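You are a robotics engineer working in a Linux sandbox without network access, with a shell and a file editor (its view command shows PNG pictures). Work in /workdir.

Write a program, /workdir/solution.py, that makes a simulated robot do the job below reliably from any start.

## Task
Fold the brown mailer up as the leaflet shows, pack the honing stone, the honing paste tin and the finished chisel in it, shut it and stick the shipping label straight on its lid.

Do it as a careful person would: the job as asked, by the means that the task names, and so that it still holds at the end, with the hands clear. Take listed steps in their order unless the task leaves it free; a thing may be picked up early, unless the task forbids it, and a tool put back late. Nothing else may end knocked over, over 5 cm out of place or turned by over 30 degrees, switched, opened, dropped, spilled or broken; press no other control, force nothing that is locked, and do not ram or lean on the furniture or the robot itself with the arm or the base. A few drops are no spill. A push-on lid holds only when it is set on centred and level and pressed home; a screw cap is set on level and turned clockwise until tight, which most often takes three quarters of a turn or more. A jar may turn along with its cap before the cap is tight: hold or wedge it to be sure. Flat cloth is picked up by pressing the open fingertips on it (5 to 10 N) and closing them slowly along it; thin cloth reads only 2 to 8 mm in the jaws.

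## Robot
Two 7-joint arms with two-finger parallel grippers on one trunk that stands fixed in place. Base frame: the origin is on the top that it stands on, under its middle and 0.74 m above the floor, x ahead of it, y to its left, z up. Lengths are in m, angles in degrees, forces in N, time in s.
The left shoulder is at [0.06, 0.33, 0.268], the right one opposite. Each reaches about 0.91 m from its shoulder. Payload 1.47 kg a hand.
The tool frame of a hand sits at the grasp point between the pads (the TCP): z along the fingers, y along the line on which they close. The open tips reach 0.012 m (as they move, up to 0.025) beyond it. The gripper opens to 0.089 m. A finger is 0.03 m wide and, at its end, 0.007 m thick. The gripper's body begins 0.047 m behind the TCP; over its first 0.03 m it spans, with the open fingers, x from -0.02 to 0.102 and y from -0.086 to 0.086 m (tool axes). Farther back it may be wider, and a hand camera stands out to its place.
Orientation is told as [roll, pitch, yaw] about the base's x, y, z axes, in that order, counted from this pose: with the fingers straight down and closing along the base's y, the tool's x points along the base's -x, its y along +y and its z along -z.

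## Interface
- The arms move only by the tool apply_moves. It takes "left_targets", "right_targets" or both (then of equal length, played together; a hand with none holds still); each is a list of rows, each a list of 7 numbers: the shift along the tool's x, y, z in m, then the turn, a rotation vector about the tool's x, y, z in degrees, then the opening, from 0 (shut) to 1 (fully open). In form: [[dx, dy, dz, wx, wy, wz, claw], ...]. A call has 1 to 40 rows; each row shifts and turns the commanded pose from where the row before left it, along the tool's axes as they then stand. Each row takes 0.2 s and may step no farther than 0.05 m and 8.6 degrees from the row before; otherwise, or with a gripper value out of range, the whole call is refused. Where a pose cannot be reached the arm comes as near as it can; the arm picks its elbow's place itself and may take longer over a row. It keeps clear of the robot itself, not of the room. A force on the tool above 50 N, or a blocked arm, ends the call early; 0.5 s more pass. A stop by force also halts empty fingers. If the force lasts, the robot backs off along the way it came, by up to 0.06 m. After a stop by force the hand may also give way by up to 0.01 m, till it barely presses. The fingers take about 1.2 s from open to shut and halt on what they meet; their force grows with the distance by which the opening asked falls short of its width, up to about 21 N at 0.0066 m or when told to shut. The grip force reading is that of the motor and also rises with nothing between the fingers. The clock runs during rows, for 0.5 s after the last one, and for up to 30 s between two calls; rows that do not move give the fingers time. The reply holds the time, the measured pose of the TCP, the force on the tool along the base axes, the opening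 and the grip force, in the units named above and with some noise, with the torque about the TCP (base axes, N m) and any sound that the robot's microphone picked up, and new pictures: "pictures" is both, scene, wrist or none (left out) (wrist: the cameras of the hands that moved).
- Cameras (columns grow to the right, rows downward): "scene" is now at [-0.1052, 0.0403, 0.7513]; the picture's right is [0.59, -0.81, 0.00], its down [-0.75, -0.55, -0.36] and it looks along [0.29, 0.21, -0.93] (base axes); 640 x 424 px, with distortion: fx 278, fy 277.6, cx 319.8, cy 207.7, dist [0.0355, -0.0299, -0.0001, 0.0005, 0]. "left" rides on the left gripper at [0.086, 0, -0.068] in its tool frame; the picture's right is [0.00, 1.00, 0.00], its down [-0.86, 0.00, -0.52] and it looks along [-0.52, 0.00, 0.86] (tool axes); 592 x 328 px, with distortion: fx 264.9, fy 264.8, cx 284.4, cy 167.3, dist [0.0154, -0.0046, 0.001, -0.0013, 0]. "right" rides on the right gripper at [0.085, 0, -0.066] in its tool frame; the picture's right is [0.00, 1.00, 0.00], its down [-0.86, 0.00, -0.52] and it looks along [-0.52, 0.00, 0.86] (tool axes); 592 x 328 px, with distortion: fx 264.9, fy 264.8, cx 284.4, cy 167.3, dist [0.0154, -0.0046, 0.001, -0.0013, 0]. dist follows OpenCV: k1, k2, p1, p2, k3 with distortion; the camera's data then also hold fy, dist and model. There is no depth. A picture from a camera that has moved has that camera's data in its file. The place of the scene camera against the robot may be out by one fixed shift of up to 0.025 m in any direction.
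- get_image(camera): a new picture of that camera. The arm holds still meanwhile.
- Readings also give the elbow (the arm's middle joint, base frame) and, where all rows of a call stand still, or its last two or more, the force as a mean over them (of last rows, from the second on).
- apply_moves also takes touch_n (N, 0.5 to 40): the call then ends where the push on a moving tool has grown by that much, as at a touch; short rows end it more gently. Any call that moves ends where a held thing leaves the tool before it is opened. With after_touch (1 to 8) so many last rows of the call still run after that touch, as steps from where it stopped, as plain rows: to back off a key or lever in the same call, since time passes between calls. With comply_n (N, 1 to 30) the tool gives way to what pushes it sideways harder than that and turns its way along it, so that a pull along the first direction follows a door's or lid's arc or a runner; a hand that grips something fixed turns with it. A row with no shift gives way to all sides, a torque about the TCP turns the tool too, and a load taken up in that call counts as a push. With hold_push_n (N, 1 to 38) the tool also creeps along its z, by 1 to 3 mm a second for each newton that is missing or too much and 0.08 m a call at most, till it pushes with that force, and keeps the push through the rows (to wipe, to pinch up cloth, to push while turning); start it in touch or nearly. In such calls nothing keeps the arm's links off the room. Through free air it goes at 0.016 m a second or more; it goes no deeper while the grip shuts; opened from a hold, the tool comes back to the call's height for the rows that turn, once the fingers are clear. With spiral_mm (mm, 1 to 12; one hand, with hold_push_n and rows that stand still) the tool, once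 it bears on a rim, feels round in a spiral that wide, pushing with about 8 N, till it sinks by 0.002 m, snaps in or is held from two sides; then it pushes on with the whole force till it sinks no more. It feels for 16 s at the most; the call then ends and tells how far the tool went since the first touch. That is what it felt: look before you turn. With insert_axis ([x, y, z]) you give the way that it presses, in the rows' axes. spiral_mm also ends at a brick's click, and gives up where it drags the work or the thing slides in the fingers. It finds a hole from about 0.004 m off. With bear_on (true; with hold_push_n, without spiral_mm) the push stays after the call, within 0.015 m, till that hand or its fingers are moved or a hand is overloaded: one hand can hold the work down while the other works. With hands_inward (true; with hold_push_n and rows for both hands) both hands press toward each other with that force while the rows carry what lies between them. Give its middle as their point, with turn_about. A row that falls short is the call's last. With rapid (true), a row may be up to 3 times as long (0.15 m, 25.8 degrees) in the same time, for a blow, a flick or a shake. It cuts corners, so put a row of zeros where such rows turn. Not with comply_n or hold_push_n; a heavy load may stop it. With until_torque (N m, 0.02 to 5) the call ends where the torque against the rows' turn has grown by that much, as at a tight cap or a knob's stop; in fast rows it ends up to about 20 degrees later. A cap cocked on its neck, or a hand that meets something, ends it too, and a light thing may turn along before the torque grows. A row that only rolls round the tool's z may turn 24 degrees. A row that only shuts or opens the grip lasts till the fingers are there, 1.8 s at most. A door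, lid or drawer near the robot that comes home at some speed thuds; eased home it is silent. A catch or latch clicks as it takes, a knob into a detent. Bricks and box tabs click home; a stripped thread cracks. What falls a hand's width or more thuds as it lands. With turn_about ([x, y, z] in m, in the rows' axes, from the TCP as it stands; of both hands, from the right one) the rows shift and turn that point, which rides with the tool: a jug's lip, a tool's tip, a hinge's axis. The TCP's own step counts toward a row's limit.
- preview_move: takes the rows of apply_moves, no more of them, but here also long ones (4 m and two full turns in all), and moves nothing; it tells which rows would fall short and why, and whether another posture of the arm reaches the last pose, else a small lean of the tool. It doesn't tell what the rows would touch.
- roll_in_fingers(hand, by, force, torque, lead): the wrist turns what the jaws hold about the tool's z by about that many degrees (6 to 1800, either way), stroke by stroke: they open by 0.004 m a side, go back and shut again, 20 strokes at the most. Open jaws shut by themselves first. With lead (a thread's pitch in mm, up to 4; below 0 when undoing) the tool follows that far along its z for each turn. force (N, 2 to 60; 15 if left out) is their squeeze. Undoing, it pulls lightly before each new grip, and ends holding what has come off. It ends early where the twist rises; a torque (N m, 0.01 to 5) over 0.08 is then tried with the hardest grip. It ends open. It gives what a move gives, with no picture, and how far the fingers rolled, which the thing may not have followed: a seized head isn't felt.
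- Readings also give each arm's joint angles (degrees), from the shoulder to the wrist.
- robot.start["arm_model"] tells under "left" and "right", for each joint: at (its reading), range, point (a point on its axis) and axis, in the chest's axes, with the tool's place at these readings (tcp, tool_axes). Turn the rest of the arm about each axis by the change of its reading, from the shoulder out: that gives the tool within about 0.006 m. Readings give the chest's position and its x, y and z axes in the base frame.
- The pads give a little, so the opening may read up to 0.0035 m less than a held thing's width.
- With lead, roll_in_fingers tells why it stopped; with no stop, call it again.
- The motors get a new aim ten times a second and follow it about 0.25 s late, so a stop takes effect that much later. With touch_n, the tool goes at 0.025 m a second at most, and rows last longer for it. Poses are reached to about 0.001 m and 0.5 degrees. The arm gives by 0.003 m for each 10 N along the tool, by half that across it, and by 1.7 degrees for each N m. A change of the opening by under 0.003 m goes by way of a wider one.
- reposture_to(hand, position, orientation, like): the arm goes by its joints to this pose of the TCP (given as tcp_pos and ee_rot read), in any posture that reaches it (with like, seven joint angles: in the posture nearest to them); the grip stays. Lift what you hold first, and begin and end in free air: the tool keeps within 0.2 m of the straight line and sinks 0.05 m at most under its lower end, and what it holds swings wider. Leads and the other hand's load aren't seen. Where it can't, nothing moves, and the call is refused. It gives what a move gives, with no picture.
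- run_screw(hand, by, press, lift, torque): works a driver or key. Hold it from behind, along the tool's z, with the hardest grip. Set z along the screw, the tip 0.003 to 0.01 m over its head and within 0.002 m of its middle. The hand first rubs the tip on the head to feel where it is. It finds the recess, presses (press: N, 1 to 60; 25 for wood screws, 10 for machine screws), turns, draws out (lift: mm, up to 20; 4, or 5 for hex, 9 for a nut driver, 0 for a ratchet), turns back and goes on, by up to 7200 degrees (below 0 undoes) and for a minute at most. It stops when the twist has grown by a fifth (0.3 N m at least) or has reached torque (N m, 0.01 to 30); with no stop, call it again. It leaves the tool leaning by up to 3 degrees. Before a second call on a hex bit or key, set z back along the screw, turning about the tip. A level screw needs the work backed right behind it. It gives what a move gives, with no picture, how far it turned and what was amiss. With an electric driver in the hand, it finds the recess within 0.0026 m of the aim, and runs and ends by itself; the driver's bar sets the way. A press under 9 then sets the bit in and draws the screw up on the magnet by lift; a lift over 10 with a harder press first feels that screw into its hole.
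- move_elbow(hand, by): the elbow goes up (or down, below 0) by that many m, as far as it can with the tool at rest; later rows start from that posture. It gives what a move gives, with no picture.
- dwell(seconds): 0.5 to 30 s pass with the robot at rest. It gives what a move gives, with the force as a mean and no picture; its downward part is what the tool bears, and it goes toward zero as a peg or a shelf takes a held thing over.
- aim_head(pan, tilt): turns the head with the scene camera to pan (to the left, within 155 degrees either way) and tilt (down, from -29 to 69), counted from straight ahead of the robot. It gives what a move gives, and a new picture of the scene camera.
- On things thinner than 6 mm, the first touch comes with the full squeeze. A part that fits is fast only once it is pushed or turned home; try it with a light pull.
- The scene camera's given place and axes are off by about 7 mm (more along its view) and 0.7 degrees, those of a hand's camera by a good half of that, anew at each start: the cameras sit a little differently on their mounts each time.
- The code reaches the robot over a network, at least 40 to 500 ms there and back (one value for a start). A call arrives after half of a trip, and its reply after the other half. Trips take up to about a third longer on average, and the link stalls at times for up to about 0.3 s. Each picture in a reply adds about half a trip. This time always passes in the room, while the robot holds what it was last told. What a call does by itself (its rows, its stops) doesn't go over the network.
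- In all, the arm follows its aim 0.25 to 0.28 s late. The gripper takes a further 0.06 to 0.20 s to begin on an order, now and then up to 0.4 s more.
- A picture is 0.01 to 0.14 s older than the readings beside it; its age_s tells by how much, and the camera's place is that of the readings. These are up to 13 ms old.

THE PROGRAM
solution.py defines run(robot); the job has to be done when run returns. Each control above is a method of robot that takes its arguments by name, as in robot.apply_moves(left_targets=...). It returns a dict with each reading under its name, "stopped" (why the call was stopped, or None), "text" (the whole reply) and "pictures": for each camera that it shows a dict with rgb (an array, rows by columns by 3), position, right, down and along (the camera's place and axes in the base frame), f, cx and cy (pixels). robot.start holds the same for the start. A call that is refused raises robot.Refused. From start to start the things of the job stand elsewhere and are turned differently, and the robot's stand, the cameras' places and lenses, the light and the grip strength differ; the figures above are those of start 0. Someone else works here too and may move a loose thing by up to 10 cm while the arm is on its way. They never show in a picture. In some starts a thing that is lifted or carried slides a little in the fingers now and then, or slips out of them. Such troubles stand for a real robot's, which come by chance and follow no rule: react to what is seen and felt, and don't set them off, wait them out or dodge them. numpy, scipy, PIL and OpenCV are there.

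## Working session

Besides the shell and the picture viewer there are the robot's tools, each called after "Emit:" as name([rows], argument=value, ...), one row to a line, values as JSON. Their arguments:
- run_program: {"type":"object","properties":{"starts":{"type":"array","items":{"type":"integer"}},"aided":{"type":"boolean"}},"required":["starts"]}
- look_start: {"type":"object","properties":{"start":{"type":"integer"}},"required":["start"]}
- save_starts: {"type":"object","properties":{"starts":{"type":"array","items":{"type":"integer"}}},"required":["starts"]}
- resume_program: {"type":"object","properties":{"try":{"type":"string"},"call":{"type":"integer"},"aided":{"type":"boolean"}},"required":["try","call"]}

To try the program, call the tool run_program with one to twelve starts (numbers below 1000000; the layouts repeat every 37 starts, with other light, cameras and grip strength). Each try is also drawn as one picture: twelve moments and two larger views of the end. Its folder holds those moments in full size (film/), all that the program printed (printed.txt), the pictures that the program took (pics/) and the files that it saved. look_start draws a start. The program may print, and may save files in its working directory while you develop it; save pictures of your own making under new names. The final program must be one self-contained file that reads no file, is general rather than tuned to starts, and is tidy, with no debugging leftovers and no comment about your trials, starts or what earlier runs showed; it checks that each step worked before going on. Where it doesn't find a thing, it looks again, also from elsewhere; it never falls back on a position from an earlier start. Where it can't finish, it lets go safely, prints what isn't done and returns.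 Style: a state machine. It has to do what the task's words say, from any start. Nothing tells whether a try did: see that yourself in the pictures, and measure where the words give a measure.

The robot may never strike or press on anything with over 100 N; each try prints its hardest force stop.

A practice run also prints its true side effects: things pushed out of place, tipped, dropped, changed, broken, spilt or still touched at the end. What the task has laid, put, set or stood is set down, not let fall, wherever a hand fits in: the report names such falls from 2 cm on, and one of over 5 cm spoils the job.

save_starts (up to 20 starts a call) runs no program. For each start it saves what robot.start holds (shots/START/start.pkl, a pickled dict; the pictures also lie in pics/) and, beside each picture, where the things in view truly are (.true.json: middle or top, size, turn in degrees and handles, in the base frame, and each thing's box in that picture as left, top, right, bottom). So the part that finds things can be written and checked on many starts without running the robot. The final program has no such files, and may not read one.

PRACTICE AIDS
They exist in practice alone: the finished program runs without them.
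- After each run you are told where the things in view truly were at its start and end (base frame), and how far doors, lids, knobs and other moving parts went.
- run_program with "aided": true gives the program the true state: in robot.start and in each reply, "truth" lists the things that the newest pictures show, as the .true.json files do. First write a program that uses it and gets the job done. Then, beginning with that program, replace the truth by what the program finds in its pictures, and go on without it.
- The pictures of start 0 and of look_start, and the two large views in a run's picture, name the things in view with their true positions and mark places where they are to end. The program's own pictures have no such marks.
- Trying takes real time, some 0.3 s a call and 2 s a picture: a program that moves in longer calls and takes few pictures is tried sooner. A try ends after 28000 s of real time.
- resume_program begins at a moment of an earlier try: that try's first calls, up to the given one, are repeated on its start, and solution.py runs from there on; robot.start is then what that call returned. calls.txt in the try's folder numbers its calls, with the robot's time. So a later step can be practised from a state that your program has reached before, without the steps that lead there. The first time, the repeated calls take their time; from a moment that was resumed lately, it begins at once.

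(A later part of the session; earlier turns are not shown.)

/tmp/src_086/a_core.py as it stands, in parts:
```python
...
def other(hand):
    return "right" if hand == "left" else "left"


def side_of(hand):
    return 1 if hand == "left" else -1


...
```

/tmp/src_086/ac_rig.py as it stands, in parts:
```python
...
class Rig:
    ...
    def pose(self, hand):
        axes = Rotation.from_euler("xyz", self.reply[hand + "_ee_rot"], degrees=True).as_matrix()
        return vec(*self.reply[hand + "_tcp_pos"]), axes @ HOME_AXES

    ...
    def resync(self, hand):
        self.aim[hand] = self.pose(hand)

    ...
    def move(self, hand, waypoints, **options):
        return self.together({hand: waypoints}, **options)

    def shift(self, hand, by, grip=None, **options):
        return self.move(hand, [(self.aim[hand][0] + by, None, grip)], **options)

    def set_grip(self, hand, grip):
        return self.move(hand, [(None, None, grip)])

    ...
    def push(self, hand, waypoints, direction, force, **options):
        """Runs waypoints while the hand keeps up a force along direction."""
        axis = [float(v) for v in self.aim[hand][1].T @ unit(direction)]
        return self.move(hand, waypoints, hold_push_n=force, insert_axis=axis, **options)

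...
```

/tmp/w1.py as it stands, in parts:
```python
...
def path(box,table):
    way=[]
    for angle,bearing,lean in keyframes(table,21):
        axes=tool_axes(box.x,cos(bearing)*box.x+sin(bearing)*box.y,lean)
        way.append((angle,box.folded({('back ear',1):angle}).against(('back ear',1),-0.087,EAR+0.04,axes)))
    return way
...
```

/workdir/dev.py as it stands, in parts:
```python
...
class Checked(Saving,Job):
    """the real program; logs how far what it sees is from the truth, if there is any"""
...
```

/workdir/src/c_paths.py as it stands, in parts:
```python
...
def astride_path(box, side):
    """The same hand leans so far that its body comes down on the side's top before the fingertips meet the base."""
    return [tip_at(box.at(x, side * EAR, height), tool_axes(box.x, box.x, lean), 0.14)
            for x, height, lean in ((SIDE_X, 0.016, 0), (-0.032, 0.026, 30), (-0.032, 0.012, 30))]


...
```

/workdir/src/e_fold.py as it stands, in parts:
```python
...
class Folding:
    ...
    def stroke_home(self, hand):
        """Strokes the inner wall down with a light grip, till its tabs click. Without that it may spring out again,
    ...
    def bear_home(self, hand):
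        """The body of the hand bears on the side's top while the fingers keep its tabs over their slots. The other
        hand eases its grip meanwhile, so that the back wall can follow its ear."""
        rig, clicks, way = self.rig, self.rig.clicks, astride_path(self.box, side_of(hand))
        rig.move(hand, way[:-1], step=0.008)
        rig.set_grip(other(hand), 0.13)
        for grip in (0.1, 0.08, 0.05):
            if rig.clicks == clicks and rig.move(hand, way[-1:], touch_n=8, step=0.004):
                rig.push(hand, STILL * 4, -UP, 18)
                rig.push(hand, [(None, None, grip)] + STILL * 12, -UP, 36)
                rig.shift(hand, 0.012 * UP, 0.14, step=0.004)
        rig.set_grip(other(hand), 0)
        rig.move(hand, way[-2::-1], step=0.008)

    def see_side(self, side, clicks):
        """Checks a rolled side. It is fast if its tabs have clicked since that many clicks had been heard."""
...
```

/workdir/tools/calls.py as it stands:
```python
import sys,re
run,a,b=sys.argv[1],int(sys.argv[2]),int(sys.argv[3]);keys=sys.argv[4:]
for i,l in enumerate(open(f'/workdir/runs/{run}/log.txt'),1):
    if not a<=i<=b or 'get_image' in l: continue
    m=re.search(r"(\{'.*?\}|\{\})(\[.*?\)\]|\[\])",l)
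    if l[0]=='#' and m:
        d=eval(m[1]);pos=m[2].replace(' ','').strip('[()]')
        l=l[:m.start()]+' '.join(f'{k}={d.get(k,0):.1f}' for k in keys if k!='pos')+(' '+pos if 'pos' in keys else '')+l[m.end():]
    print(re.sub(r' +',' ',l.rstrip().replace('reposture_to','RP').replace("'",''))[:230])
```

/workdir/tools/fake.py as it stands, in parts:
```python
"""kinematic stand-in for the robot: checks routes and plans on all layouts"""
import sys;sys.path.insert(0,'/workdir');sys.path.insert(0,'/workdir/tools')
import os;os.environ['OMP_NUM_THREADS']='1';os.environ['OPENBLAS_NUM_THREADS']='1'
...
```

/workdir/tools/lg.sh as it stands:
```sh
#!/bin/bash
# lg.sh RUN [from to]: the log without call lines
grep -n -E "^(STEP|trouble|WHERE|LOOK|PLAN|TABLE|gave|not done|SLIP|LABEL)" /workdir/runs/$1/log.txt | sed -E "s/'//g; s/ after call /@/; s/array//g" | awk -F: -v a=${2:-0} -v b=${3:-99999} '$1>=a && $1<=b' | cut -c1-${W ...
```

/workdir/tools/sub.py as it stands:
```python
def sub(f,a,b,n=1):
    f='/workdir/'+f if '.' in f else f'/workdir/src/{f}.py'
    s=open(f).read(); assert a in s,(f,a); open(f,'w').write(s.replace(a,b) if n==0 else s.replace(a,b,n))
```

```bash
cd /workdir; python tools/calls.py 094_start4464 1 42 "-wall top" -inner -outer | cut -c1-190
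```

```text
RESUMED 092_start4464 333
STEP (_t,) after call 333
nosave Cant get local object _ns.<locals>.<lambda>
#1 507s set_grip:132<act:112 r[ 353.2 -225.7 35.1] F=[-2.2, 0.1, -0.3] w=12.8 -wall top=60.5 -inner=115.6 -outer=90.1
#2 509s act:112<attempt:106 r[ 314.1 -220.8 48. ] F=[2.4, 2.0, -1.1] w=12.3 -wall top=58.3 -inner=119.4 -outer=90.3
#3 510s set_grip:132<act:112 l[384.1 -19.6 35.1] F=[-0.1, -1.4, -0.3] w=11.6 -wall top=58.7 -inner=119.4 -outer=90.4
#4 512s set_grip:132<act:112 r[ 314.4 -221.5 47.8] F=[0.3, 2.0, -0.5] w=11.2 -wall top=59.2 -inner=119.3 -outer=90.4
#5 513s act:112<attempt:106 r[ 314.3 -220.3 41.3] F=[-0.9, 1.5, 0.9] w=12.8 -wall top=67.8 -inner=109.9 -outer=89.9 stopped in row 4 (right hand): touch
#6 516s push:281<act:112 r[ 315.9 -220.5 38.8] F=[-6.0, 1.1, 20.6] w=12.5 -wall top=69.9 -inner=107.9 -outer=89.9
#7 516s set_grip:132<act:112 r[ 316. -220.5 38.9] F=[-5.5, -0.2, 19.8] w=12.5 -wall top=69.9 -inner=107.9 -outer=89.8
#8 518s act:112<attempt:106 r[ 314.2 -220.4 41.3] F=[-0.2, 1.6, 1.9] w=12.7 -wall top=69.0 -inner=108.8 -outer=89.8
#9 519s set_grip:132<act:112 r[ 314.3 -220.3 41.3] F=[-1.5, 0.8, 3.2] w=10.4 -wall top=68.1 -inner=111.1 -outer=90.0
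#10 520s act:112<attempt:106 r[ 314.5 -220.1 41.5] F=[-2.5, 2.2, 5.3] w=12.4 -wall top=69.5 -inner=108.0 -outer=89.8 stopped in row 3 (right hand): touch
#11 522s push:281<act:112 r[ 315.4 -220.7 40. ] F=[-5.5, 2.4, 18.9] w=12.4 -wall top=69.7 -inner=107.8 -outer=89.8
#12 523s set_grip:132<act:112 r[ 315.5 -220.7 40. ] F=[-5.7, 2.2, 19.2] w=12.4 -wall top=69.7 -inner=107.8 -outer=89.8
#13 524s act:112<attempt:106 r[ 314.8 -220.2 42.6] F=[0.7, 0.9, 1.1] w=12.4 -wall top=69.1 -inner=108.0 -outer=89.8
#14 526s set_grip:132<act:112 r[ 314.5 -220.4 42.9] F=[-1.4, 1.1, 4.9] w=10.2 -wall top=68.8 -inner=110.5 -outer=89.9
#15 527s act:112<attempt:106 r[ 314.6 -220.3 42.4] F=[-0.9, 0.7, 3.0] w=12.7 -wall top=67.9 -inner=109.2 -outer=89.8 stopped in row 3 (right hand): touch
#16 529s push:281<act:112 r[ 315.5 -219.9 40.6] F=[-5.4, -0.1, 18.2] w=12.7 -wall top=69.6 -inner=107.5 -outer=90.1
#17 530s set_grip:132<act:112 r[ 315.6 -219.9 40.6] F=[-5.0, -1.1, 19.1] w=12.7 -wall top=69.6 -inner=107.5 -outer=90.1
#18 531s act:112<attempt:106 r[ 314.2 -220.3 43.2] F=[-0.8, 1.5, -0.2] w=12.7 -wall top=67.5 -inner=109.7 -outer=89.8
#19 532s set_grip:132<act:112 r[ 314.5 -220.3 43.2] F=[0.7, -0.3, 0.6] w=9.5 -wall top=67.2 -inner=112.7 -outer=90.1
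#20 533s act:112<attempt:106 r[ 314.8 -220.2 42.9] F=[-0.1, 1.3, 3.4] w=12.4 -wall top=67.7 -inner=109.8 -outer=89.9 stopped in row 3 (right hand): touch
#21 536s push:281<act:112 r[ 315.9 -220.3 40.5] F=[-6.0, 1.1, 20.9] w=11.8 -wall top=70.1 -inner=107.5 -outer=89.8
#22 536s set_grip:132<act:112 r[ 316. -220.3 40.5] F=[-4.9, 1.1, 20.7] w=11.8 -wall top=70.1 -inner=107.5 -outer=89.8
#23 538s act:112<attempt:106 r[ 314.5 -220.9 42.9] F=[0.2, 1.3, 0.7] w=12.4 -wall top=69.0 -inner=108.4 -outer=89.8
#24 539s set_grip:132<act:112 r[ 314.6 -220.7 43. ] F=[1.1, -0.5, 0.1] w=9.6 -wall top=68.6 -inner=111.4 -outer=90.0
#25 540s act:112<attempt:106 r[ 314.8 -220.7 42.9] F=[-0.3, 0.3, 4.5] w=12.4 -wall top=67.4 -inner=110.3 -outer=89.9 stopped in row 2 (right hand): touch
#26 542s push:281<act:112 r[ 315.9 -220.5 40.9] F=[-5.5, 0.4, 18.1] w=11.6 -wall top=69.6 -inner=108.1 -outer=89.8
#27 543s set_grip:132<act:112 r[ 316.1 -220.4 40.6] F=[-5.8, -1.1, 21.4] w=11.6 -wall top=69.9 -inner=107.8 -outer=89.9
#28 544s act:112<attempt:106 r[ 315.1 -220.5 42.8] F=[-0.8, 1.2, 3.5] w=12.4 -wall top=69.0 -inner=108.6 -outer=89.8
not done: everything
```

```bash
cd /workdir; ls runs | tail -3; cat resume.json; cat > test.py <<'E'
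def _t(s):
    hand='right';rig=s.rig;place,axes=s.rig.aim[hand];s.rig.set_grip(hand,0.14)
    clicks,way=rig.clicks,astride_path(s.box,side_of(hand))
    rig.move(hand, way[:-1], step=0.008)
    rig.set_grip(other(hand), 0.13)
    rig.move(hand, way[-1:], touch_n=8, step=0.004)
    touch=rig.aim[hand]
    for grip in (0.115,0.105,0.09):
        rig.set_grip(hand,grip)
        rig.push(hand, STILL * 8, -UP, 22)
        if rig.clicks>clicks: break
        rig.move(hand,[(*touch,0.15)],step=0.002)
Checked._t=_t
def _ns(s):
    if getattr(s,'did',0): s.busy={};s.places={};return None
    s.did=1;s.free_hands=lambda:0;s.recover=lambda t:0;return (s._t,)
Checked.next_step=_ns
E
```

```text
092_start4464
093_start4464
094_start4464
{"4464":["092_start4464",333],"4453":["092_start4453",388]}
```

Emit:
resume_program(try="092_start4464", call=333, aided=true)

```text
start 4464: the program ran to its end; ended at 516 s after 6 calls; force stops 0; side effects: pk box right inner is still touched; pk box left side is still touched; pk box left roll is still touched; picture: runs/095_start4464/film.png
truly, at the start (base frame, m): brown mailer middle [0.269, -0.115, 0.002], turned 87.0 degrees; honing stone middle [0.231, -0.566, 0.009], turned 176.0 degrees; brown mailer inside top [0.265, -0.115, 0.003], turned 87.0 degrees; honing paste tin middle [0.366, -0.405, 0.009], turned 167.0 degrees; finished chisel middle [0.191, -0.469, 0.01], turned 39.0 degrees; shipping label middle [0.156, 0.147, 0.075], turned 56.0 degrees; brown mailer right front ear middle [0.369, 0.012, 0.002], turned to -0.0 degrees (shut 90.0, open 0.0); brown mailer front wall middle [0.362, -0.121, 0.002], turned to 0.0 degrees (shut 90.0, open 0.0); brown mailer right outer wall middle [0.278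, 0.025, 0.002], turned to 0.0 degrees (shut 90.0, open 0.0); maple dowel middle [0.187, -0.972, 0.033], turned 90.0 degrees; brown mailer right wall top middle [0.28, 0.06, 0.002], turned to 0.0 degrees (shut 90.0, open 0.0); brown mailer right inner wall middle [0.282, 0.094, 0.002], turned to 0.0 degrees (shut 90.0, open 0.0); maple dowel middle [0.187, -1.014, 0.033], turned 90.0 degrees; brown mailer left front ear middle [0.353, -0.253, 0.002], turned to -0.0 degrees (shut 90.0, open 0.0); brown mailer right back ear middle [0.186, 0.023, 0.002], turned to 0.0 degrees (shut 90.0, open 0.0); dowel rack middle [0.187, -1.035, 0.011], turned 90.0 degrees
truly, at the end (base frame, m): brown mailer middle [0.351, -0.121, 0.002], turned 77.0 degrees; brown mailer inside top [0.348, -0.121, 0.003], turned 77.0 degrees; shipping label middle [0.156, 0.147, 0.075], turned 56.0 degrees; brown mailer right outer wall middle [0.375, -0.016, 0.033], turned to 89.6 degrees (shut 90.0, open 0.0); brown mailer right inner wall middle [0.374, -0.022, 0.035], turned to 97.5 degrees (shut 90.0, open 0.0); brown mailer left inner wall middle [0.329, -0.221, 0.034], turned to 95.0 degrees (shut 90.0, open 0.0); brown mailer left outer wall middle [0.327, -0.227, 0.033], turned to 89.8 degrees (shut 90.0, open 0.0); brown mailer right front ear middle [0.409, -0.027, 0.033], turned to 89.5 degrees (shut 90.0, open 0.0); brown mailer left wall top middle [0.328, -0.224, 0.065], turned to 85.4 degrees (shut 90.0, open 0.0); brown mailer right wall top middle [0.375, -0.019, 0.065], turned to 82.8 degrees (shut 90.0, open 0.0); brown mailer left front ear middle [0.363, -0.232, 0.033], turned to 89.6 degrees (shut 90.0, open 0.0); brown mailer left lid wing middle [0.238, -0.219, 0.121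], turned to 0.2 degrees (shut 90.0, open 0.0); brown mailer back wall middle [0.288, -0.107, 0.033], turned to 84.4 degrees (shut 90.0, open 0.0); brown mailer front wall middle [0.413, -0.135, 0.033], turned to 87.1 degrees (shut 90.0, open 0.0); brown mailer right lid wing middle [0.292, 0.015, 0.122], turned to 1.1 degrees (shut 90.0, open 0.0); brown mailer lid middle [0.265, -0.102, 0.121], turned to -14.5 degrees (shut 90.0, open 0.0)
truly, parts that move: brown mailer right front ear turns from 90 (shut) to 0 (open) degrees: -0 at the start, -0 to 89.6 on the way, 89.5 at the end; brown mailer front wall turns from 90 (shut) to 0 (open) degrees: 0 at the start, 0 to 87.1 on the way, 87.1 at the end; brown mailer right outer wall turns from 90 (shut) to 0 (open) degrees: 0 at the start, 0 to 90 on the way, 89.6 at the end; brown mailer right wall top turns from 90 (shut) to 0 (open) degrees: 0 at the start, 0 to 82.9 on the way, 82.8 at the end; brown mailer right inner wall turns from 90 (shut) to 0 (open) degrees: 0 at the start, 0 to 97.6 on the way, 97.5 at the end; brown mailer left front ear turns from 90 (shut) to 0 (open) degrees: -0 at the start, -0 to 90 on the way, 89.6 at the end; brown mailer right back ear turns from 90 (shut) to 0 (open) degrees: 0 at the start, 0 to 0 on the way, 0 at the end; brown mailer left inner wall turns from 90 (shut) to 0 (open) degrees: 119.1 at the start, 95 to 119.6 on the way, 95 at the end
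calls 6 cpu 1 not done: everything
```

```bash
cd /workdir; python tools/calls.py $(ls runs | grep start4464 | tail -1) 1 42 "-wall top" -inner -outer | cut -c1-190
```

```text
RESUMED 092_start4464 333
STEP (_t,) after call 333
nosave Cant get local object _ns.<locals>.<lambda>
#1 507s set_grip:132<act:112 r[ 353.2 -225.7 35.1] F=[-2.2, 0.1, -0.3] w=12.8 -wall top=60.5 -inner=115.6 -outer=90.1
#2 509s act:112<attempt:106 r[ 315. -221.4 47.5] F=[2.6, 2.0, -0.8] w=12.8 -wall top=58.4 -inner=119.6 -outer=90.4
#3 511s set_grip:132<act:112 l[384.8 -20.4 35.1] F=[-1.0, -1.3, 0.0] w=11.9 -wall top=59.0 -inner=119.3 -outer=90.4
#4 512s act:112<attempt:106 r[ 314. -221.1 41.7] F=[0.1, 2.0, 1.7] w=12.3 -wall top=67.8 -inner=110.7 -outer=89.9 stopped in row 4 (right hand): touch
#5 514s set_grip:132<act:112 r[ 313.8 -220.7 41.9] F=[-1.0, 3.3, 4.2] w=10.2 -wall top=66.1 -inner=113.8 -outer=90.1
#6 516s push:281<act:112 r[ 315.4 -220.8 37.2] F=[-6.9, 2.0, 21.6] w=10.2 -wall top=85.4 -inner=95.0 -outer=89.8 heard: click, click
not done: everything
```

```bash
cd /workdir && python - <<'E'
import sys;sys.path.insert(0,'/workdir/tools')
from sub import sub
sub('e_fold','''        for grip in (0.1, 0.08, 0.05):
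            if rig.clicks == clicks and rig.move(hand, way[-1:], touch_n=8, step=0.004):
                rig.push(hand, STILL * 4, -UP, 18)
                rig.push(hand, [(None, None, grip)] + STILL * 12, -UP, 36)
                rig.shift(hand, 0.012 * UP, 0.14, step=0.004)
''','''        for grip in (0.115, 0.105, 0.122):
            if rig.clicks == clicks and rig.move(hand, way[-1:], touch_n=8, step=0.004):
                rig.set_grip(hand, grip)
                rig.push(hand, STILL * 8, -UP, 22)
                rig.set_grip(hand, 0.15)
                rig.shift(hand, 0.014 * UP, step=0.004)
''')
E
sed -n 244,282p src/e_fold.py; grep -n "def dip" -A32 src/g_pack.py; grep -n "rim" -B12 runs/091_start4460/log.txt | sed -E "s/\{'[^}]*\}//" | cut -c1-220 | tail -16
```

```text
    def stroke_home(self, hand):
        """Strokes the inner wall down with a light grip, till its tabs click. Without that it may spring out again,
        and the fingers must open wide to get free of it."""
        rig, clicks, (place, axes) = self.rig, self.rig.clicks, self.rig.aim[hand]
        for grip in (0.09, 0.07, 0.05):
            rig.set_grip(hand, 0.14)
            rig.move(hand, [(place + 0.013 * UP,)], step=0.005)
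            rig.set_grip(hand, grip)
            rig.move(hand, [(place + 0.001 * UP,)] + STILL * 5, step=0.003)
            if rig.clicks > clicks:
                break
        rig.set_grip(hand, 0.14)
        if rig.clicks == clicks and self.holds(other(hand), "side wall"):
            with contextlib.suppress(NoWay):
                self.bear_home(hand)
        if rig.clicks > clicks:
            self.engage(hand, "side wall", 0.3, 0.075)
        rig.move(hand, [(place, axes)], step=0.01)
        rig.set_grip(hand, 0)

    def bear_home(self, hand):
        """The body of the hand bears on the side's top while the fingers keep its tabs over their slots. The other
        hand eases its grip meanwhile, so that the back wall can follow its ear."""
        rig, clicks, way = self.rig, self.rig.clicks, astride_path(self.box, side_of(hand))
        rig.move(hand, way[:-1], step=0.008)
        rig.set_grip(other(hand), 0.13)
        for grip in (0.115, 0.105, 0.122):
            if rig.clicks == clicks and rig.move(hand, way[-1:], touch_n=8, step=0.004):
                rig.set_grip(hand, grip)
                rig.push(hand, STILL * 8, -UP, 22)
                rig.set_grip(hand, 0.15)
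                rig.shift(hand, 0.014 * UP, step=0.004)
        rig.set_grip(other(hand), 0)
        rig.move(hand, way[-2::-1], step=0.008)

    def see_side(self, side, clicks):
        """Checks a rolled side. It is fast if its tabs have clicked since that many clicks had been heard."""
        if self.rig.clicks > clicks:
259:    def dip(self, place, grip):
260-        """Lowers a hand's fingertips into the tray, near that place of it. Gives the hand, and whether they met a thing there."""
261-        rig, box = self.rig, self.box
262-        hand, (x, y) = next(iter(self.busy), near_hand(box.centre[1])), np.clip(place[:2], (-0.014, -0.06), (0.0435, 0.06))
263-        above, low, behind = (tip_at(box.at(*at), tool_axes(box.x), grip) for at in ((x, y, 0.09), (x, y, 0.01), (-0.014, y, 0.01)))
264-        self.stand_by(other(hand))
265-        self.reach(hand, "air", [above, behind], back=0.08)
266-        self.tray_seen = False
267-        landed = rig.move(hand, [low], step=0.005, touch_n=4)
268-        if rig.tip(hand)[2] > 0.05:
269-            raise Failed("a finger landed on the tray's rim")
270-        return hand, landed
271-
272-    def leave_tray(self, hand):
273-        place = self.rig.aim[hand][0]
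274-        self.rig.move(hand, [(place + 0.009 * self.box.x + 0.006 * UP,), (self.box.at(0.035, self.box.local(place)[1], 0.115),)])
275-        self.engage(hand, "air", back=0.02)
276-
277-    def push_stone_back(self):
278-        """Makes room for the chisel."""
279-        hand, landed = self.dip(vec(FRONT, self.packed[STONE].centre[1] + 0.004), 0.3)
280-        if not landed:
281-            self.rig.shift(hand, -0.0575 * self.box.x, step=0.012)
282-        self.leave_tray(hand)
283-        if landed:
284-            self.draw_back(STONE)
285-
286-    def draw_back(self, name):
287-        """Draws a thing in the tray away from the front wall, with fingertips that press on it."""
288-        hand, landed = self.dip(self.packed[name].held_at, 0)
289-        if landed:
290-            self.rig.push(hand, STILL * 2 + [(self.rig.aim[hand][0] - 0.025 * self.box.x,)], -UP, 7, step=0.008)
291-            self.rig.shift(hand, 0.008 * UP)
544-LOOK 64 0.4s ( 5.6, 0.3, 0.1) front:93/87 back:80/84 -t:80/85 {} 
545-STEP ('check_tray', 'honing stone', 'honing paste tin') after call 461
546-#462 781s withdraw:139<let_go:22  r[406.5 191.9 129.6] F=[0.3, -0.3, -0.5] w=60.5 [([0.36, 0.158, 0.002], 90.0, 0)] 
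547-#463 784s swing:172<travel:163 reposture_to r[371.2 165.9 220.4] F=[0.9, 0.3, 1.0] w=60.5 [([0.36, 0.158, 0.002], 90.0, 0)] 
548-#464 0s snap:15<snap:84 get_image [([0.36, 0.158, 0.002], 90.0, 0)] taken
549-SPOT 65 honing stone True  packed [0.367 0.115 0.   ] 91 ('err', array([ -1.,   0., -12.]), 1, 0)
550-SPOT 65 honing paste tin True  packed [0.332 0.195 0.   ] 2 ('err', array([ -1.,   5., -12.]), 64, 0)
551-STEP ('push_stone_back',) after call 464
552-#465 787s swing:172<travel:163 reposture_to r[470.1  -0.6 306.8] F=[-0.6, -0.4, -0.5] w=60.5 [([0.36, 0.158, 0.002], 90.0, 0)] 
553-#466 789s swing:172<travel:163 reposture_to l[409.2 119.1 114.9] F=[0.3, 0.1, 0.4] w=26.7 [([0.36, 0.158, 0.002], 90.0, 0)] 
554-#467 792s dip:267<push_stone_back:279  l[409.  119.4  89.4] F=[-0.7, -0.1, 1.7] w=26.7 [([0.36, 0.158, 0.002], 90.0, 0)] stopped in row 7 (left hand): touch
555-WHERE ['push_stone_back:279', 'dip:269'] (np.int64(5), np.int64(5), array([0.066, 0.002, 0.015, 0.117]), array([0, 2, 2, 2]))
556:trouble: a finger landed on the tray's rim
```

```bash
cd /workdir && tools/lg.sh 091_start4466 | grep -v '^[0-9]*:SPOT' | cut -c1-130 | sed -n 1,100p
```

```text
1:STEP (survey,)@0
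30:TABLE [ 0.312 -0.428  0.748] ( 0.3, 0.4, 0.0) 
31:PLAN 5.7 1 0 1 li(0.33,0.12,10,s-1,0.49) fr(0.31,0.12,-10,s-1,0.05) ba(0.33,0.04,-10,s-1,1.32) e(0.28,0.04,-20,s1,0.13) e(0.28,
32:STEP (shift_aside, honing stone)@24
53:SLIP 9 honing stone [-1.2  0.   0.7] 1.9 True (true, ([ 1.7,  0.3, -0.3]), 0, 90.0)
59:STEP (shift_aside, honing paste tin)@45
77:SLIP 12 honing paste tin [0.2 0.  0.2] 2.1 True (true, ([2.2, 0.1, 0.2]), 0, 21.0)
83:STEP (raise_front_wall,)@63
96:LOOK 14 0.4s ( 0.4, 0.7,-0.1)  {} 
109:LOOK 15 0.6s (-0.2, 0.6,-0.0) front:6/15 {front: 6} 
110:WHERE [raise_front_wall:44] (np.int64(4), np.int64(5), ([0.008, 0.008, 0.097, 0.079]), ([1, 0, 1, 1]))
111:trouble: the front wall did not come up
120:LOOK 16 0.5s ( 0.5, 0.3,-0.1)  {} 
121:STEP (raise_front_wall,)@95
132:LOOK 17 0.5s ( 0.2, 0.8,-0.1)  {} 
146:LOOK 18 0.6s ( 1.0, 0.2,-0.1)  {front: 65} 
147:STEP (start_back_wall,)@118
152:LOOK 19 0.5s (-0.1, 0.3,-0.3)  {} 
165:LOOK 20 2.1s (-0.6, 0.6,-0.2) +be:5/0 {front: 70, back: -1, lid: 10} TIPPED
166:WHERE [start_back_wall:76, look:79] (np.int64(5), np.int64(5), ([0.175, 0.279, 0.486, 0.168]), ([0, 0, 0, 0]))
167:trouble: the mailer has tipped over backward
175:LOOK 21 0.5s ( 2.4, 0.6,-0.1) front:52/47 {} TIPPED
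176:STEP (right_mailer,)@139
180:WHERE [right_mailer:103, press:287] (np.int64(5), np.int64(5), ([ 0.365, -0.001,  0.205,  0.125]), ([0, 7, 7, 0]))
181:trouble: nothing was felt under the holding hand
188:LOOK 22 0.6s (-0.5, 1.1, 0.0)  {} 
189:STEP (start_back_wall,)@148
198:LOOK 23 0.5s ( 0.1, 0.5,-0.3)  {front: 65} 
210:LOOK 24 0.9s (-0.7, 0.3,-0.3)  {front: 65, back: 27, lid: 9} 
211:STEP (crease_front_wall,)@167
216:LOOK 25 0.5s ( 0.1,-0.1,-0.2)  {} 
220:LOOK 26 0.4s ( 0.1,-0.2,-0.2)  {} 
233:LOOK 27 0.6s (-0.0, 0.0,-0.0)  {front: 45} 
247:LOOK 28 0.7s (-0.2, 0.1,-0.1)  {front: 89, +fe: -32, -fe: -32} 
256:LOOK 29 0.6s (-0.1, 0.0,-0.1)  {front: 88} 
257:STEP (raise_back_wall,)@207
261:LOOK 30 0.5s (-0.1, 0.2,-0.1)  {} 
271:LOOK 31 0.6s ( 0.1,-0.3,-0.1)  {} 
276:LOOK 32 0.5s (-0.2, 0.1,-0.1)  {} 
280:LOOK 33 0.5s (-0.1, 0.2, 0.0)  {} 
292:LOOK 34 0.6s (-0.1, 0.1,-0.1)  {} 
309:LOOK 35 4.0s ( 1.2, 0.1,-0.1) +be:5/0 {back: 11, lid: 20} TIPPED
310:WHERE [raise_back_wall:139, look:79] (np.int64(5), np.int64(5), ([0.256, 0.279, 0.496, 0.168]), ([0, 0, 0, 0]))
311:trouble: the mailer has tipped over backward
315:LOOK 36 0.6s ( 1.2, 0.3,-0.1)  {} TIPPED
316:STEP (right_mailer,)@256
320:WHERE [right_mailer:103, press:287] (np.int64(5), np.int64(5), ([ 0.371, -0.003,  0.211,  0.111]), ([0, 7, 7, 0]))
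321:trouble: nothing was felt under the holding hand
328:LOOK 37 0.6s ( 2.5, 0.1,-0.1)  {} TIPPED
329:STEP (right_mailer,)@265
340:LOOK 38 0.5s (-2.7, 0.6,-0.0) back:26/22 -fe:-37/-33 {} 
341:STEP (raise_back_wall,)@275
345:LOOK 39 0.5s (-2.6, 0.4,-0.1) back:29/22 -fe:-38/-33 {} 
356:LOOK 40 0.5s (-1.5,-0.1,-0.2) back:32/23 {} 
361:LOOK 41 0.5s (-1.5, 0.3,-0.2) back:34/24 {} 
365:LOOK 42 0.5s (-1.5, 0.3,-0.1) back:34/24 {} 
379:LOOK 43 0.5s (-0.1, 0.3,-0.2) lid:3/8 {} 
396:LOOK 44 4.3s ( 0.8,-0.0,-0.1) front:-2/88 +fe:61/-32 +be:5/0 -fe:58/-32 {back: 11, lid: 19} TIPPED
397:WHERE [raise_back_wall:139, look:79] (np.int64(5), np.int64(5), ([0.256, 0.279, 0.496, 0.168]), ([0, 0, 0, 0]))
398:trouble: the mailer has tipped over backward
402:LOOK 45 1.3s ( 1.0,-0.0,-0.1) +be:5/0 {} TIPPED
403:STEP (right_mailer,)@327
407:WHERE [right_mailer:103, press:287] (np.int64(5), np.int64(5), ([ 0.37 , -0.002,  0.211,  0.114]), ([0, 7, 7, 0]))
408:trouble: nothing was felt under the holding hand
415:LOOK 46 0.6s ( 1.9, 0.1,-0.1)  {} TIPPED
416:STEP (right_mailer,)@336
425:LOOK 47 0.6s ( 0.0, 0.6,-0.2)  {} 
426:STEP (raise_back_wall,)@344
430:LOOK 48 0.6s ( 0.1, 0.4,-0.2)  {} 
449:LOOK 49 1.3s ( 0.4, 0.1,-0.2)  {back: 67, lid: 11} 
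450:STEP (fold_ears, 1)@365
454:LOOK 50 0.6s ( 0.4, 0.1,-0.2)  {} 
462:LOOK 51 0.5s ( 0.2, 0.8,-0.2)  {} 
467:LOOK 52 0.6s ( 0.2, 0.8,-0.1)  {} 
475:LOOK 53 1.1s (-0.6, 1.4, 0.0)  {+be: 85, back: 53} 
483:LOOK 54 1.0s (-0.5, 1.5, 0.1)  {+fe: 86, back: 54} 
484:STEP (fold_ears, -1)@393
491:LOOK 55 0.6s (-0.0, 0.6,-0.1)  {} 
499:LOOK 56 0.5s ( 0.0, 0.0,-0.3)  {} 
504:LOOK 57 0.5s ( 0.4, 0.4,-0.2)  {} 
513:LOOK 58 1.0s ( 0.1,-0.5,-0.2)  {-be: 89, back: 52} 
521:LOOK 59 1.1s ( 0.4, 0.1,-0.0)  {-fe: 88, back: 53} 
522:STEP (fold_side, 1)@425
528:LOOK 60 0.6s ( 0.8,-0.3,-0.2)  {} 
535:LOOK 61 0.7s ( 0.7, 0.2,-0.0)  {} 
544:LOOK 62 0.9s (-0.2, 0.8, 0.2)  {back: 87, -be: 89} 
552:LOOK 63 1.1s (-0.8,-0.8, 0.3)  {lid: -14, back: 86} 
563:LOOK 64 0.9s (-0.4, 1.4, 0.2) +fe:86/90 +be:85/90 {+o: 90, +t: 9, +i: 7} 
579:LOOK 65 0.7s (-0.5,-0.4, 0.1)  {} 
580:STEP (fold_side, -1)@476
591:LOOK 66 0.8s (-0.4,-0.2, 0.0) -be:85/90 {-o: 92, -t: 6, -i: 7} 
604:LOOK 67 0.7s (-0.1,-2.8, 0.4)  {} 
605:STEP (fold_wing, 1)@498
614:LOOK 68 0.5s (-0.1, 0.6, 0.4)  {} 
618:LOOK 69 0.6s (-0.1, 0.6, 0.4)  {} 
631:LOOK 70 0.4s ( 0.7,-0.9,-0.0)  {} 
642:LOOK 71 0.7s (-0.6, 0.4, 0.0) -fe:86/90 {+w: 60, lid: -1} 
654:LOOK 72 0.5s ( 0.6,-0.7, 0.1)  {+w: 85, lid: -2} 
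655:STEP (fold_wing, -1)@542
661:LOOK 73 0.5s ( 1.0,-0.3,-0.1)  {} 
```

```bash
cd /workdir && cat > test.py <<'E'
def _t(s):
    c=s.rig.clicks;s.stroke_home('right');s.see_side(-1,c)
Checked._t=_t
def _ns(s):
    s.did=getattr(s,'did',0)+1
    return (s._t,) if s.did==1 else None
Checked.next_step=_ns
E
```

```text
(no output)
```

Emit:
resume_program(try="092_start4464", call=333, aided=true)

```text
start 4464: the program ran to its end; ended at 557 s after 35 calls; force stops 0; side effects: none; picture: runs/096_start4464/film.png
truly, at the start (base frame, m): brown mailer middle [0.269, -0.115, 0.002], turned 87.0 degrees; honing stone middle [0.231, -0.566, 0.009], turned 176.0 degrees; brown mailer inside top [0.265, -0.115, 0.003], turned 87.0 degrees; honing paste tin middle [0.366, -0.405, 0.009], turned 167.0 degrees; finished chisel middle [0.191, -0.469, 0.01], turned 39.0 degrees; shipping label middle [0.156, 0.147, 0.075], turned 56.0 degrees; brown mailer right front ear middle [0.369, 0.012, 0.002], turned to -0.0 degrees (shut 90.0, open 0.0); brown mailer front wall middle [0.362, -0.121, 0.002], turned to 0.0 degrees (shut 90.0, open 0.0); brown mailer right outer wall middle [0.278, 0.025, 0.002], turned to 0.0 degrees (shut 90.0, open 0.0); maple dowel middle [0.187, -0.972, 0.033], turned 90.0 degrees; brown mailer right wall top middle [0.28, 0.06, 0.002], turned to 0.0 degrees (shut 90.0, open 0.0); brown mailer right inner wall middle [0.282, 0.094, 0.002], turned to 0.0 degrees (shut 90.0, open 0.0); maple dowel middle [0.187, -1.014, 0.033], turned 90.0 degrees; brown mailer left front ear middle [0.353, -0.253, 0.002], turned to -0.0 degrees (shut 90.0, open 0.0); brown mailer right back ear middle [0.186, 0.023, 0.002],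 turned to 0.0 degrees (shut 90.0, open 0.0); dowel rack middle [0.187, -1.035, 0.011], turned 90.0 degrees
truly, at the end (base frame, m): brown mailer middle [0.351, -0.12, 0.002], turned 78.0 degrees; brown mailer inside top [0.347, -0.119, 0.003], turned 78.0 degrees; honing paste tin middle [0.361, -0.478, 0.009], turned 154.0 degrees; finished chisel middle [0.191, -0.469, 0.01], turned 39.0 degrees; shipping label middle [0.156, 0.147, 0.075], turned 56.0 degrees; brown mailer right lid wing middle [0.29, 0.016, 0.122], turned to 1.0 degrees (shut 90.0, open 0.0); brown mailer right wall top middle [0.373, -0.017, 0.065], turned to 81.9 degrees (shut 90.0, open 0.0); brown mailer tuck flap middle [0.235, -0.095, 0.203], turned to -1.2 degrees (shut 90.0, open 0.0); brown mailer left wall top middle [0.329, -0.223, 0.066], turned to 73.8 degrees (shut 90.0, open 0.0); brown mailer right front ear middle [0.408, -0.025, 0.033], turned to 89.5 degrees (shut 90.0, open 0.0); brown mailer right outer wall middle [0.374, -0.014, 0.033], turned to 89.6 degrees (shut 90.0, open 0.0); brown mailer right inner wall middle [0.372, -0.021, 0.034], turned to 97.4 degrees (shut 90.0, open 0.0); brown mailer left lid wing middle [0.239, -0.219, 0.121], turned to 0.2 degrees (shut 90.0, open 0.0); brown mailer left front ear middle [0.364, -0.23, 0.033], turned to 89.6 degrees (shut 90.0, open 0.0); brown mailer right back ear middle [0.337, -0.009, 0.034], turned to 89.5 degrees (shut 90.0, open 0.0); brown mailer lid middle [0.265, -0.101, 0.121], turned to -14.4 degrees (shut 90.0, open 0.0)
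truly, parts that move: brown mailer right front ear turns from 90 (shut) to 0 (open) degrees: -0 at the start, -0 to 90 on the way, 89.5 at the end; brown mailer front wall turns from 90 (shut) to 0 (open) degrees: 0 at the start, 0 to 87.1 on the way, 87 at the end; brown mailer right outer wall turns from 90 (shut) to 0 (open) degrees: 0 at the start, 0 to 90.4 on the way, 89.6 at the end; brown mailer right wall top turns from 90 (shut) to 0 (open) degrees: 0 at the start, 0 to 83 on the way, 81.9 at the end; brown mailer right inner wall turns from 90 (shut) to 0 (open) degrees: 0 at the start, 0 to 98.3 on the way, 97.4 at the end; brown mailer left front ear turns from 90 (shut) to 0 (open) degrees: -0 at the start, -0 to 90 on the way, 89.6 at the end; brown mailer right back ear turns from 90 (shut) to 0 (open) degrees: 0 at the start, 0 to 89.5 on the way, 89.5 at the end; brown mailer left inner wall turns from 90 (shut) to 0 (open) degrees: 119.1 at the start, 94.6 to 119.5 on the way, 105.3 at the end
calls 35 cpu 1 not done: folding the mailer up | not done: packing the honing stone | not done: packing the honing paste tin | not done: packing the finished chisel | not done: shutting the lid | not done: sticking the label on
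```

```bash
cd /workdir; python tools/calls.py $(ls runs | grep start4464 | tail -1) 15 42 "-wall top" -inner pos | cut -c1-190
```

```text
#13 525s set_grip:132<stroke_home:256 r[ 352.1 -225.5 36.1] F=[-0.1, -2.9, 1.9] w=13.3 -wall top=60.8 -inner=114.6 0.353,-0.12,0.002],78.0,0
#14 527s bear_home:269<stroke_home:259 r[ 315.2 -220.9 47.4] F=[-0.1, 2.0, 0.2] w=12.9 -wall top=58.7 -inner=119.2 0.352,-0.121,0.002],77.0,0
#15 529s set_grip:132<bear_home:270 l[384.6 -19.5 34.6] F=[-0.4, -1.0, 0.2] w=11.7 -wall top=59.0 -inner=118.9 0.352,-0.121,0.002],78.0,0
#16 530s bear_home:272<stroke_home:259 r[ 314.5 -220.9 41.6] F=[0.2, 0.4, 1.5] w=12.9 -wall top=67.6 -inner=110.8 0.351,-0.121,0.002],78.0,0 stopped in row 4 (right hand): touch
#17 532s set_grip:132<bear_home:273 r[ 314.8 -220.8 42. ] F=[0.9, 1.1, 1.0] w=9.6 -wall top=65.8 -inner=113.8 0.352,-0.121,0.002],78.0,0
#18 534s push:281<bear_home:274 r[ 316.1 -220.5 37.4] F=[-6.8, -0.2, 22.8] w=9.9 -wall top=85.8 -inner=94.6 0.352,-0.121,0.002],78.0,0 heard: click, click
#19 536s set_grip:132<bear_home:275 r[ 316.1 -220.2 37.8] F=[-0.8, -0.9, 1.2] w=13.0 -wall top=84.5 -inner=94.8 0.351,-0.12,0.002],78.0,0
#20 538s bear_home:276<stroke_home:259 r[ 315. -221. 45.] F=[-0.4, 1.2, -0.2] w=13.0 -wall top=84.4 -inner=94.9 0.351,-0.12,0.002],78.0,0
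#21 539s set_grip:132<bear_home:277 l[384.5 -19.7 34.8] F=[-0.5, -0.6, 0.3] w=9.4 -wall top=84.3 -inner=95.0 0.351,-0.12,0.002],78.0,0
#22 542s bear_home:278<stroke_home:259 r[ 345.8 -228.8 32.5] F=[0.4, 1.3, -0.6] w=13.2 -wall top=75.0 -inner=105.2 0.352,-0.121,0.002],78.0,0
#23 542s stroke_home:262<act:112 r[ 349.1 -226.3 28.6] F=[-1.7, -0.2, 4.6] w=12.8 -wall top=74.1 -inner=105.0 0.352,-0.12,0.002],78.0,0
#24 544s set_grip:132<stroke_home:263 r[ 349.1 -226.7 28.7] F=[-2.0, 0.6, 4.7] w=9.2 -wall top=74.1 -inner=106.1 0.352,-0.12,0.002],78.0,0
LOOK 41 0.4s ( 0.2,-0.9,-0.1) -t:82/74 -i:97/106 {}
#28 546s set_grip:132<let_go:20 r[ 348.9 -227.2 28.8] F=[0.4, -0.3, 0.1] w=26.4 -wall top=73.8 -inner=105.3 0.351,-0.12,0.002],78.0,0
#29 548s withdraw:139<let_go:22 r[ 353.5 -226.9 102.7] F=[0.3, -0.5, 0.8] w=26.4 -wall top=73.8 -inner=105.3 0.351,-0.12,0.002],78.0,0
#30 549s set_grip:132<let_go:20 l[384.5 -19.6 34.7] F=[0.0, 0.0, -0.4] w=26.6 -wall top=73.8 -inner=105.3 0.351,-0.12,0.002],78.0,0
#31 550s withdraw:139<let_go:22 l[383.5 -19.7 111.4] F=[-0.6, -0.2, -0.4] w=26.6 -wall top=73.8 -inner=105.3 0.351,-0.12,0.002],78.0,0
#32 551s travel:158<stand_by:36 l[383.2 -20.4 125.5] F=[0.5, -0.2, -0.1] w=26.6 -wall top=73.8 -inner=105.3 0.351,-0.12,0.002],78.0,0
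#33 553s swing:172<travel:163 RP l[457.1 38.6 306.8] F=[0.5, -1.3, -0.6] w=26.6 -wall top=73.8 -inner=105.3 0.351,-0.12,0.002],78.0,0
#34 554s travel:158<stand_by:36 r[ 353.8 -227.6 117.9] F=[0.3, 0.3, 0.4] w=26.4 -wall top=73.8 -inner=105.3 0.351,-0.12,0.002],78.0,0
#35 557s swing:172<travel:163 RP r[ 456.6 -280.3 307. ] F=[-0.1, -0.1, 0.5] w=26.4 -wall top=73.8 -inner=105.3 0.351,-0.12,0.002],78.0,0
not done: folding the mailer up
not done: packing the honing stone
not done: packing the honing paste tin
not done: packing the finished chisel
```

```bash
cd /workdir && python - <<'E'
import sys;sys.path.insert(0,'/workdir/tools')
from sub import sub
sub('e_fold','''                rig.set_grip(hand, 0.15)
                rig.shift(hand, 0.014 * UP, step=0.004)
        rig.set_grip(other(hand), 0)
        rig.move(hand, way[-2::-1], step=0.008)
''','''                rig.set_grip(hand, 0.3 if rig.clicks > clicks else 0.15)
                rig.shift(hand, 0.014 * UP, step=0.004)
                rig.resync(hand)
        rig.set_grip(other(hand), 0)
        rig.move(hand, [pose[:2] for pose in way[-2::-1]], step=0.008)
''')
E
```

```text
(no output)
```

Emit:
resume_program(try="092_start4464", call=333, aided=true)

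```text
start 4464: the program ran to its end; ended at 555 s after 35 calls; force stops 0; side effects: none; picture: runs/097_start4464/film.png
truly, at the start (base frame, m): brown mailer middle [0.269, -0.115, 0.002], turned 87.0 degrees; honing stone middle [0.231, -0.566, 0.009], turned 176.0 degrees; brown mailer inside top [0.265, -0.115, 0.003], turned 87.0 degrees; honing paste tin middle [0.366, -0.405, 0.009], turned 167.0 degrees; finished chisel middle [0.191, -0.469, 0.01], turned 39.0 degrees; shipping label middle [0.156, 0.147, 0.075], turned 56.0 degrees; brown mailer right front ear middle [0.369, 0.012, 0.002], turned to -0.0 degrees (shut 90.0, open 0.0); brown mailer front wall middle [0.362, -0.121, 0.002], turned to 0.0 degrees (shut 90.0, open 0.0); brown mailer right outer wall middle [0.278, 0.025, 0.002], turned to 0.0 degrees (shut 90.0, open 0.0); maple dowel middle [0.187, -0.972, 0.033], turned 90.0 degrees; brown mailer right wall top middle [0.28, 0.06, 0.002], turned to 0.0 degrees (shut 90.0, open 0.0); brown mailer right inner wall middle [0.282, 0.094, 0.002], turned to 0.0 degrees (shut 90.0, open 0.0); maple dowel middle [0.187, -1.014, 0.033], turned 90.0 degrees; brown mailer left front ear middle [0.353, -0.253, 0.002], turned to -0.0 degrees (shut 90.0, open 0.0); brown mailer right back ear middle [0.186, 0.023, 0.002], turned to 0.0 degrees (shut 90.0, open 0.0); dowel rack middle [0.187, -1.035, 0.011], turned 90.0 degrees
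truly, at the end (base frame, m): brown mailer middle [0.351, -0.12, 0.002], turned 78.0 degrees; brown mailer inside top [0.347, -0.119, 0.003], turned 78.0 degrees; honing paste tin middle [0.361, -0.478, 0.009], turned 154.0 degrees; finished chisel middle [0.191, -0.469, 0.01], turned 39.0 degrees; shipping label middle [0.156, 0.147, 0.075], turned 56.0 degrees; brown mailer right lid wing middle [0.291, 0.017, 0.122], turned to 1.0 degrees (shut 90.0, open 0.0); brown mailer right wall top middle [0.374, -0.017, 0.065], turned to 81.9 degrees (shut 90.0, open 0.0); brown mailer tuck flap middle [0.235, -0.094, 0.203], turned to -1.2 degrees (shut 90.0, open 0.0); brown mailer left wall top middle [0.329, -0.223, 0.065], turned to 83.4 degrees (shut 90.0, open 0.0); brown mailer right front ear middle [0.408, -0.025, 0.033], turned to 89.5 degrees (shut 90.0, open 0.0); brown mailer right outer wall middle [0.374, -0.014, 0.033], turned to 89.6 degrees (shut 90.0, open 0.0); brown mailer right inner wall middle [0.373, -0.021, 0.034], turned to 97.4 degrees (shut 90.0, open 0.0); brown mailer left lid wing middle [0.239, -0.219, 0.121], turned to 0.2 degrees (shut 90.0, open 0.0); brown mailer left front ear middle [0.364, -0.23, 0.033], turned to 89.5 degrees (shut 90.0, open 0.0); brown mailer right back ear middle [0.337, -0.009, 0.034], turned to 89.5 degrees (shut 90.0, open 0.0); brown mailer lid middle [0.265, -0.101, 0.121], turned to -14.4 degrees (shut 90.0, open 0.0)
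truly, parts that move: brown mailer right front ear turns from 90 (shut) to 0 (open) degrees: -0 at the start, -0 to 90 on the way, 89.5 at the end; brown mailer front wall turns from 90 (shut) to 0 (open) degrees: 0 at the start, 0 to 87.1 on the way, 87 at the end; brown mailer right outer wall turns from 90 (shut) to 0 (open) degrees: 0 at the start, 0 to 90.4 on the way, 89.6 at the end; brown mailer right wall top turns from 90 (shut) to 0 (open) degrees: 0 at the start, 0 to 83.1 on the way, 81.9 at the end; brown mailer right inner wall turns from 90 (shut) to 0 (open) degrees: 0 at the start, 0 to 98.3 on the way, 97.4 at the end; brown mailer left front ear turns from 90 (shut) to 0 (open) degrees: -0 at the start, -0 to 90 on the way, 89.5 at the end; brown mailer right back ear turns from 90 (shut) to 0 (open) degrees: 0 at the start, 0 to 89.5 on the way, 89.5 at the end; brown mailer left inner wall turns from 90 (shut) to 0 (open) degrees: 119.1 at the start, 94.4 to 119.4 on the way, 95.9 at the end
calls 35 cpu 1 not done: folding the mailer up | not done: packing the honing stone | not done: packing the honing paste tin | not done: packing the finished chisel | not done: shutting the lid | not done: sticking the label on
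```

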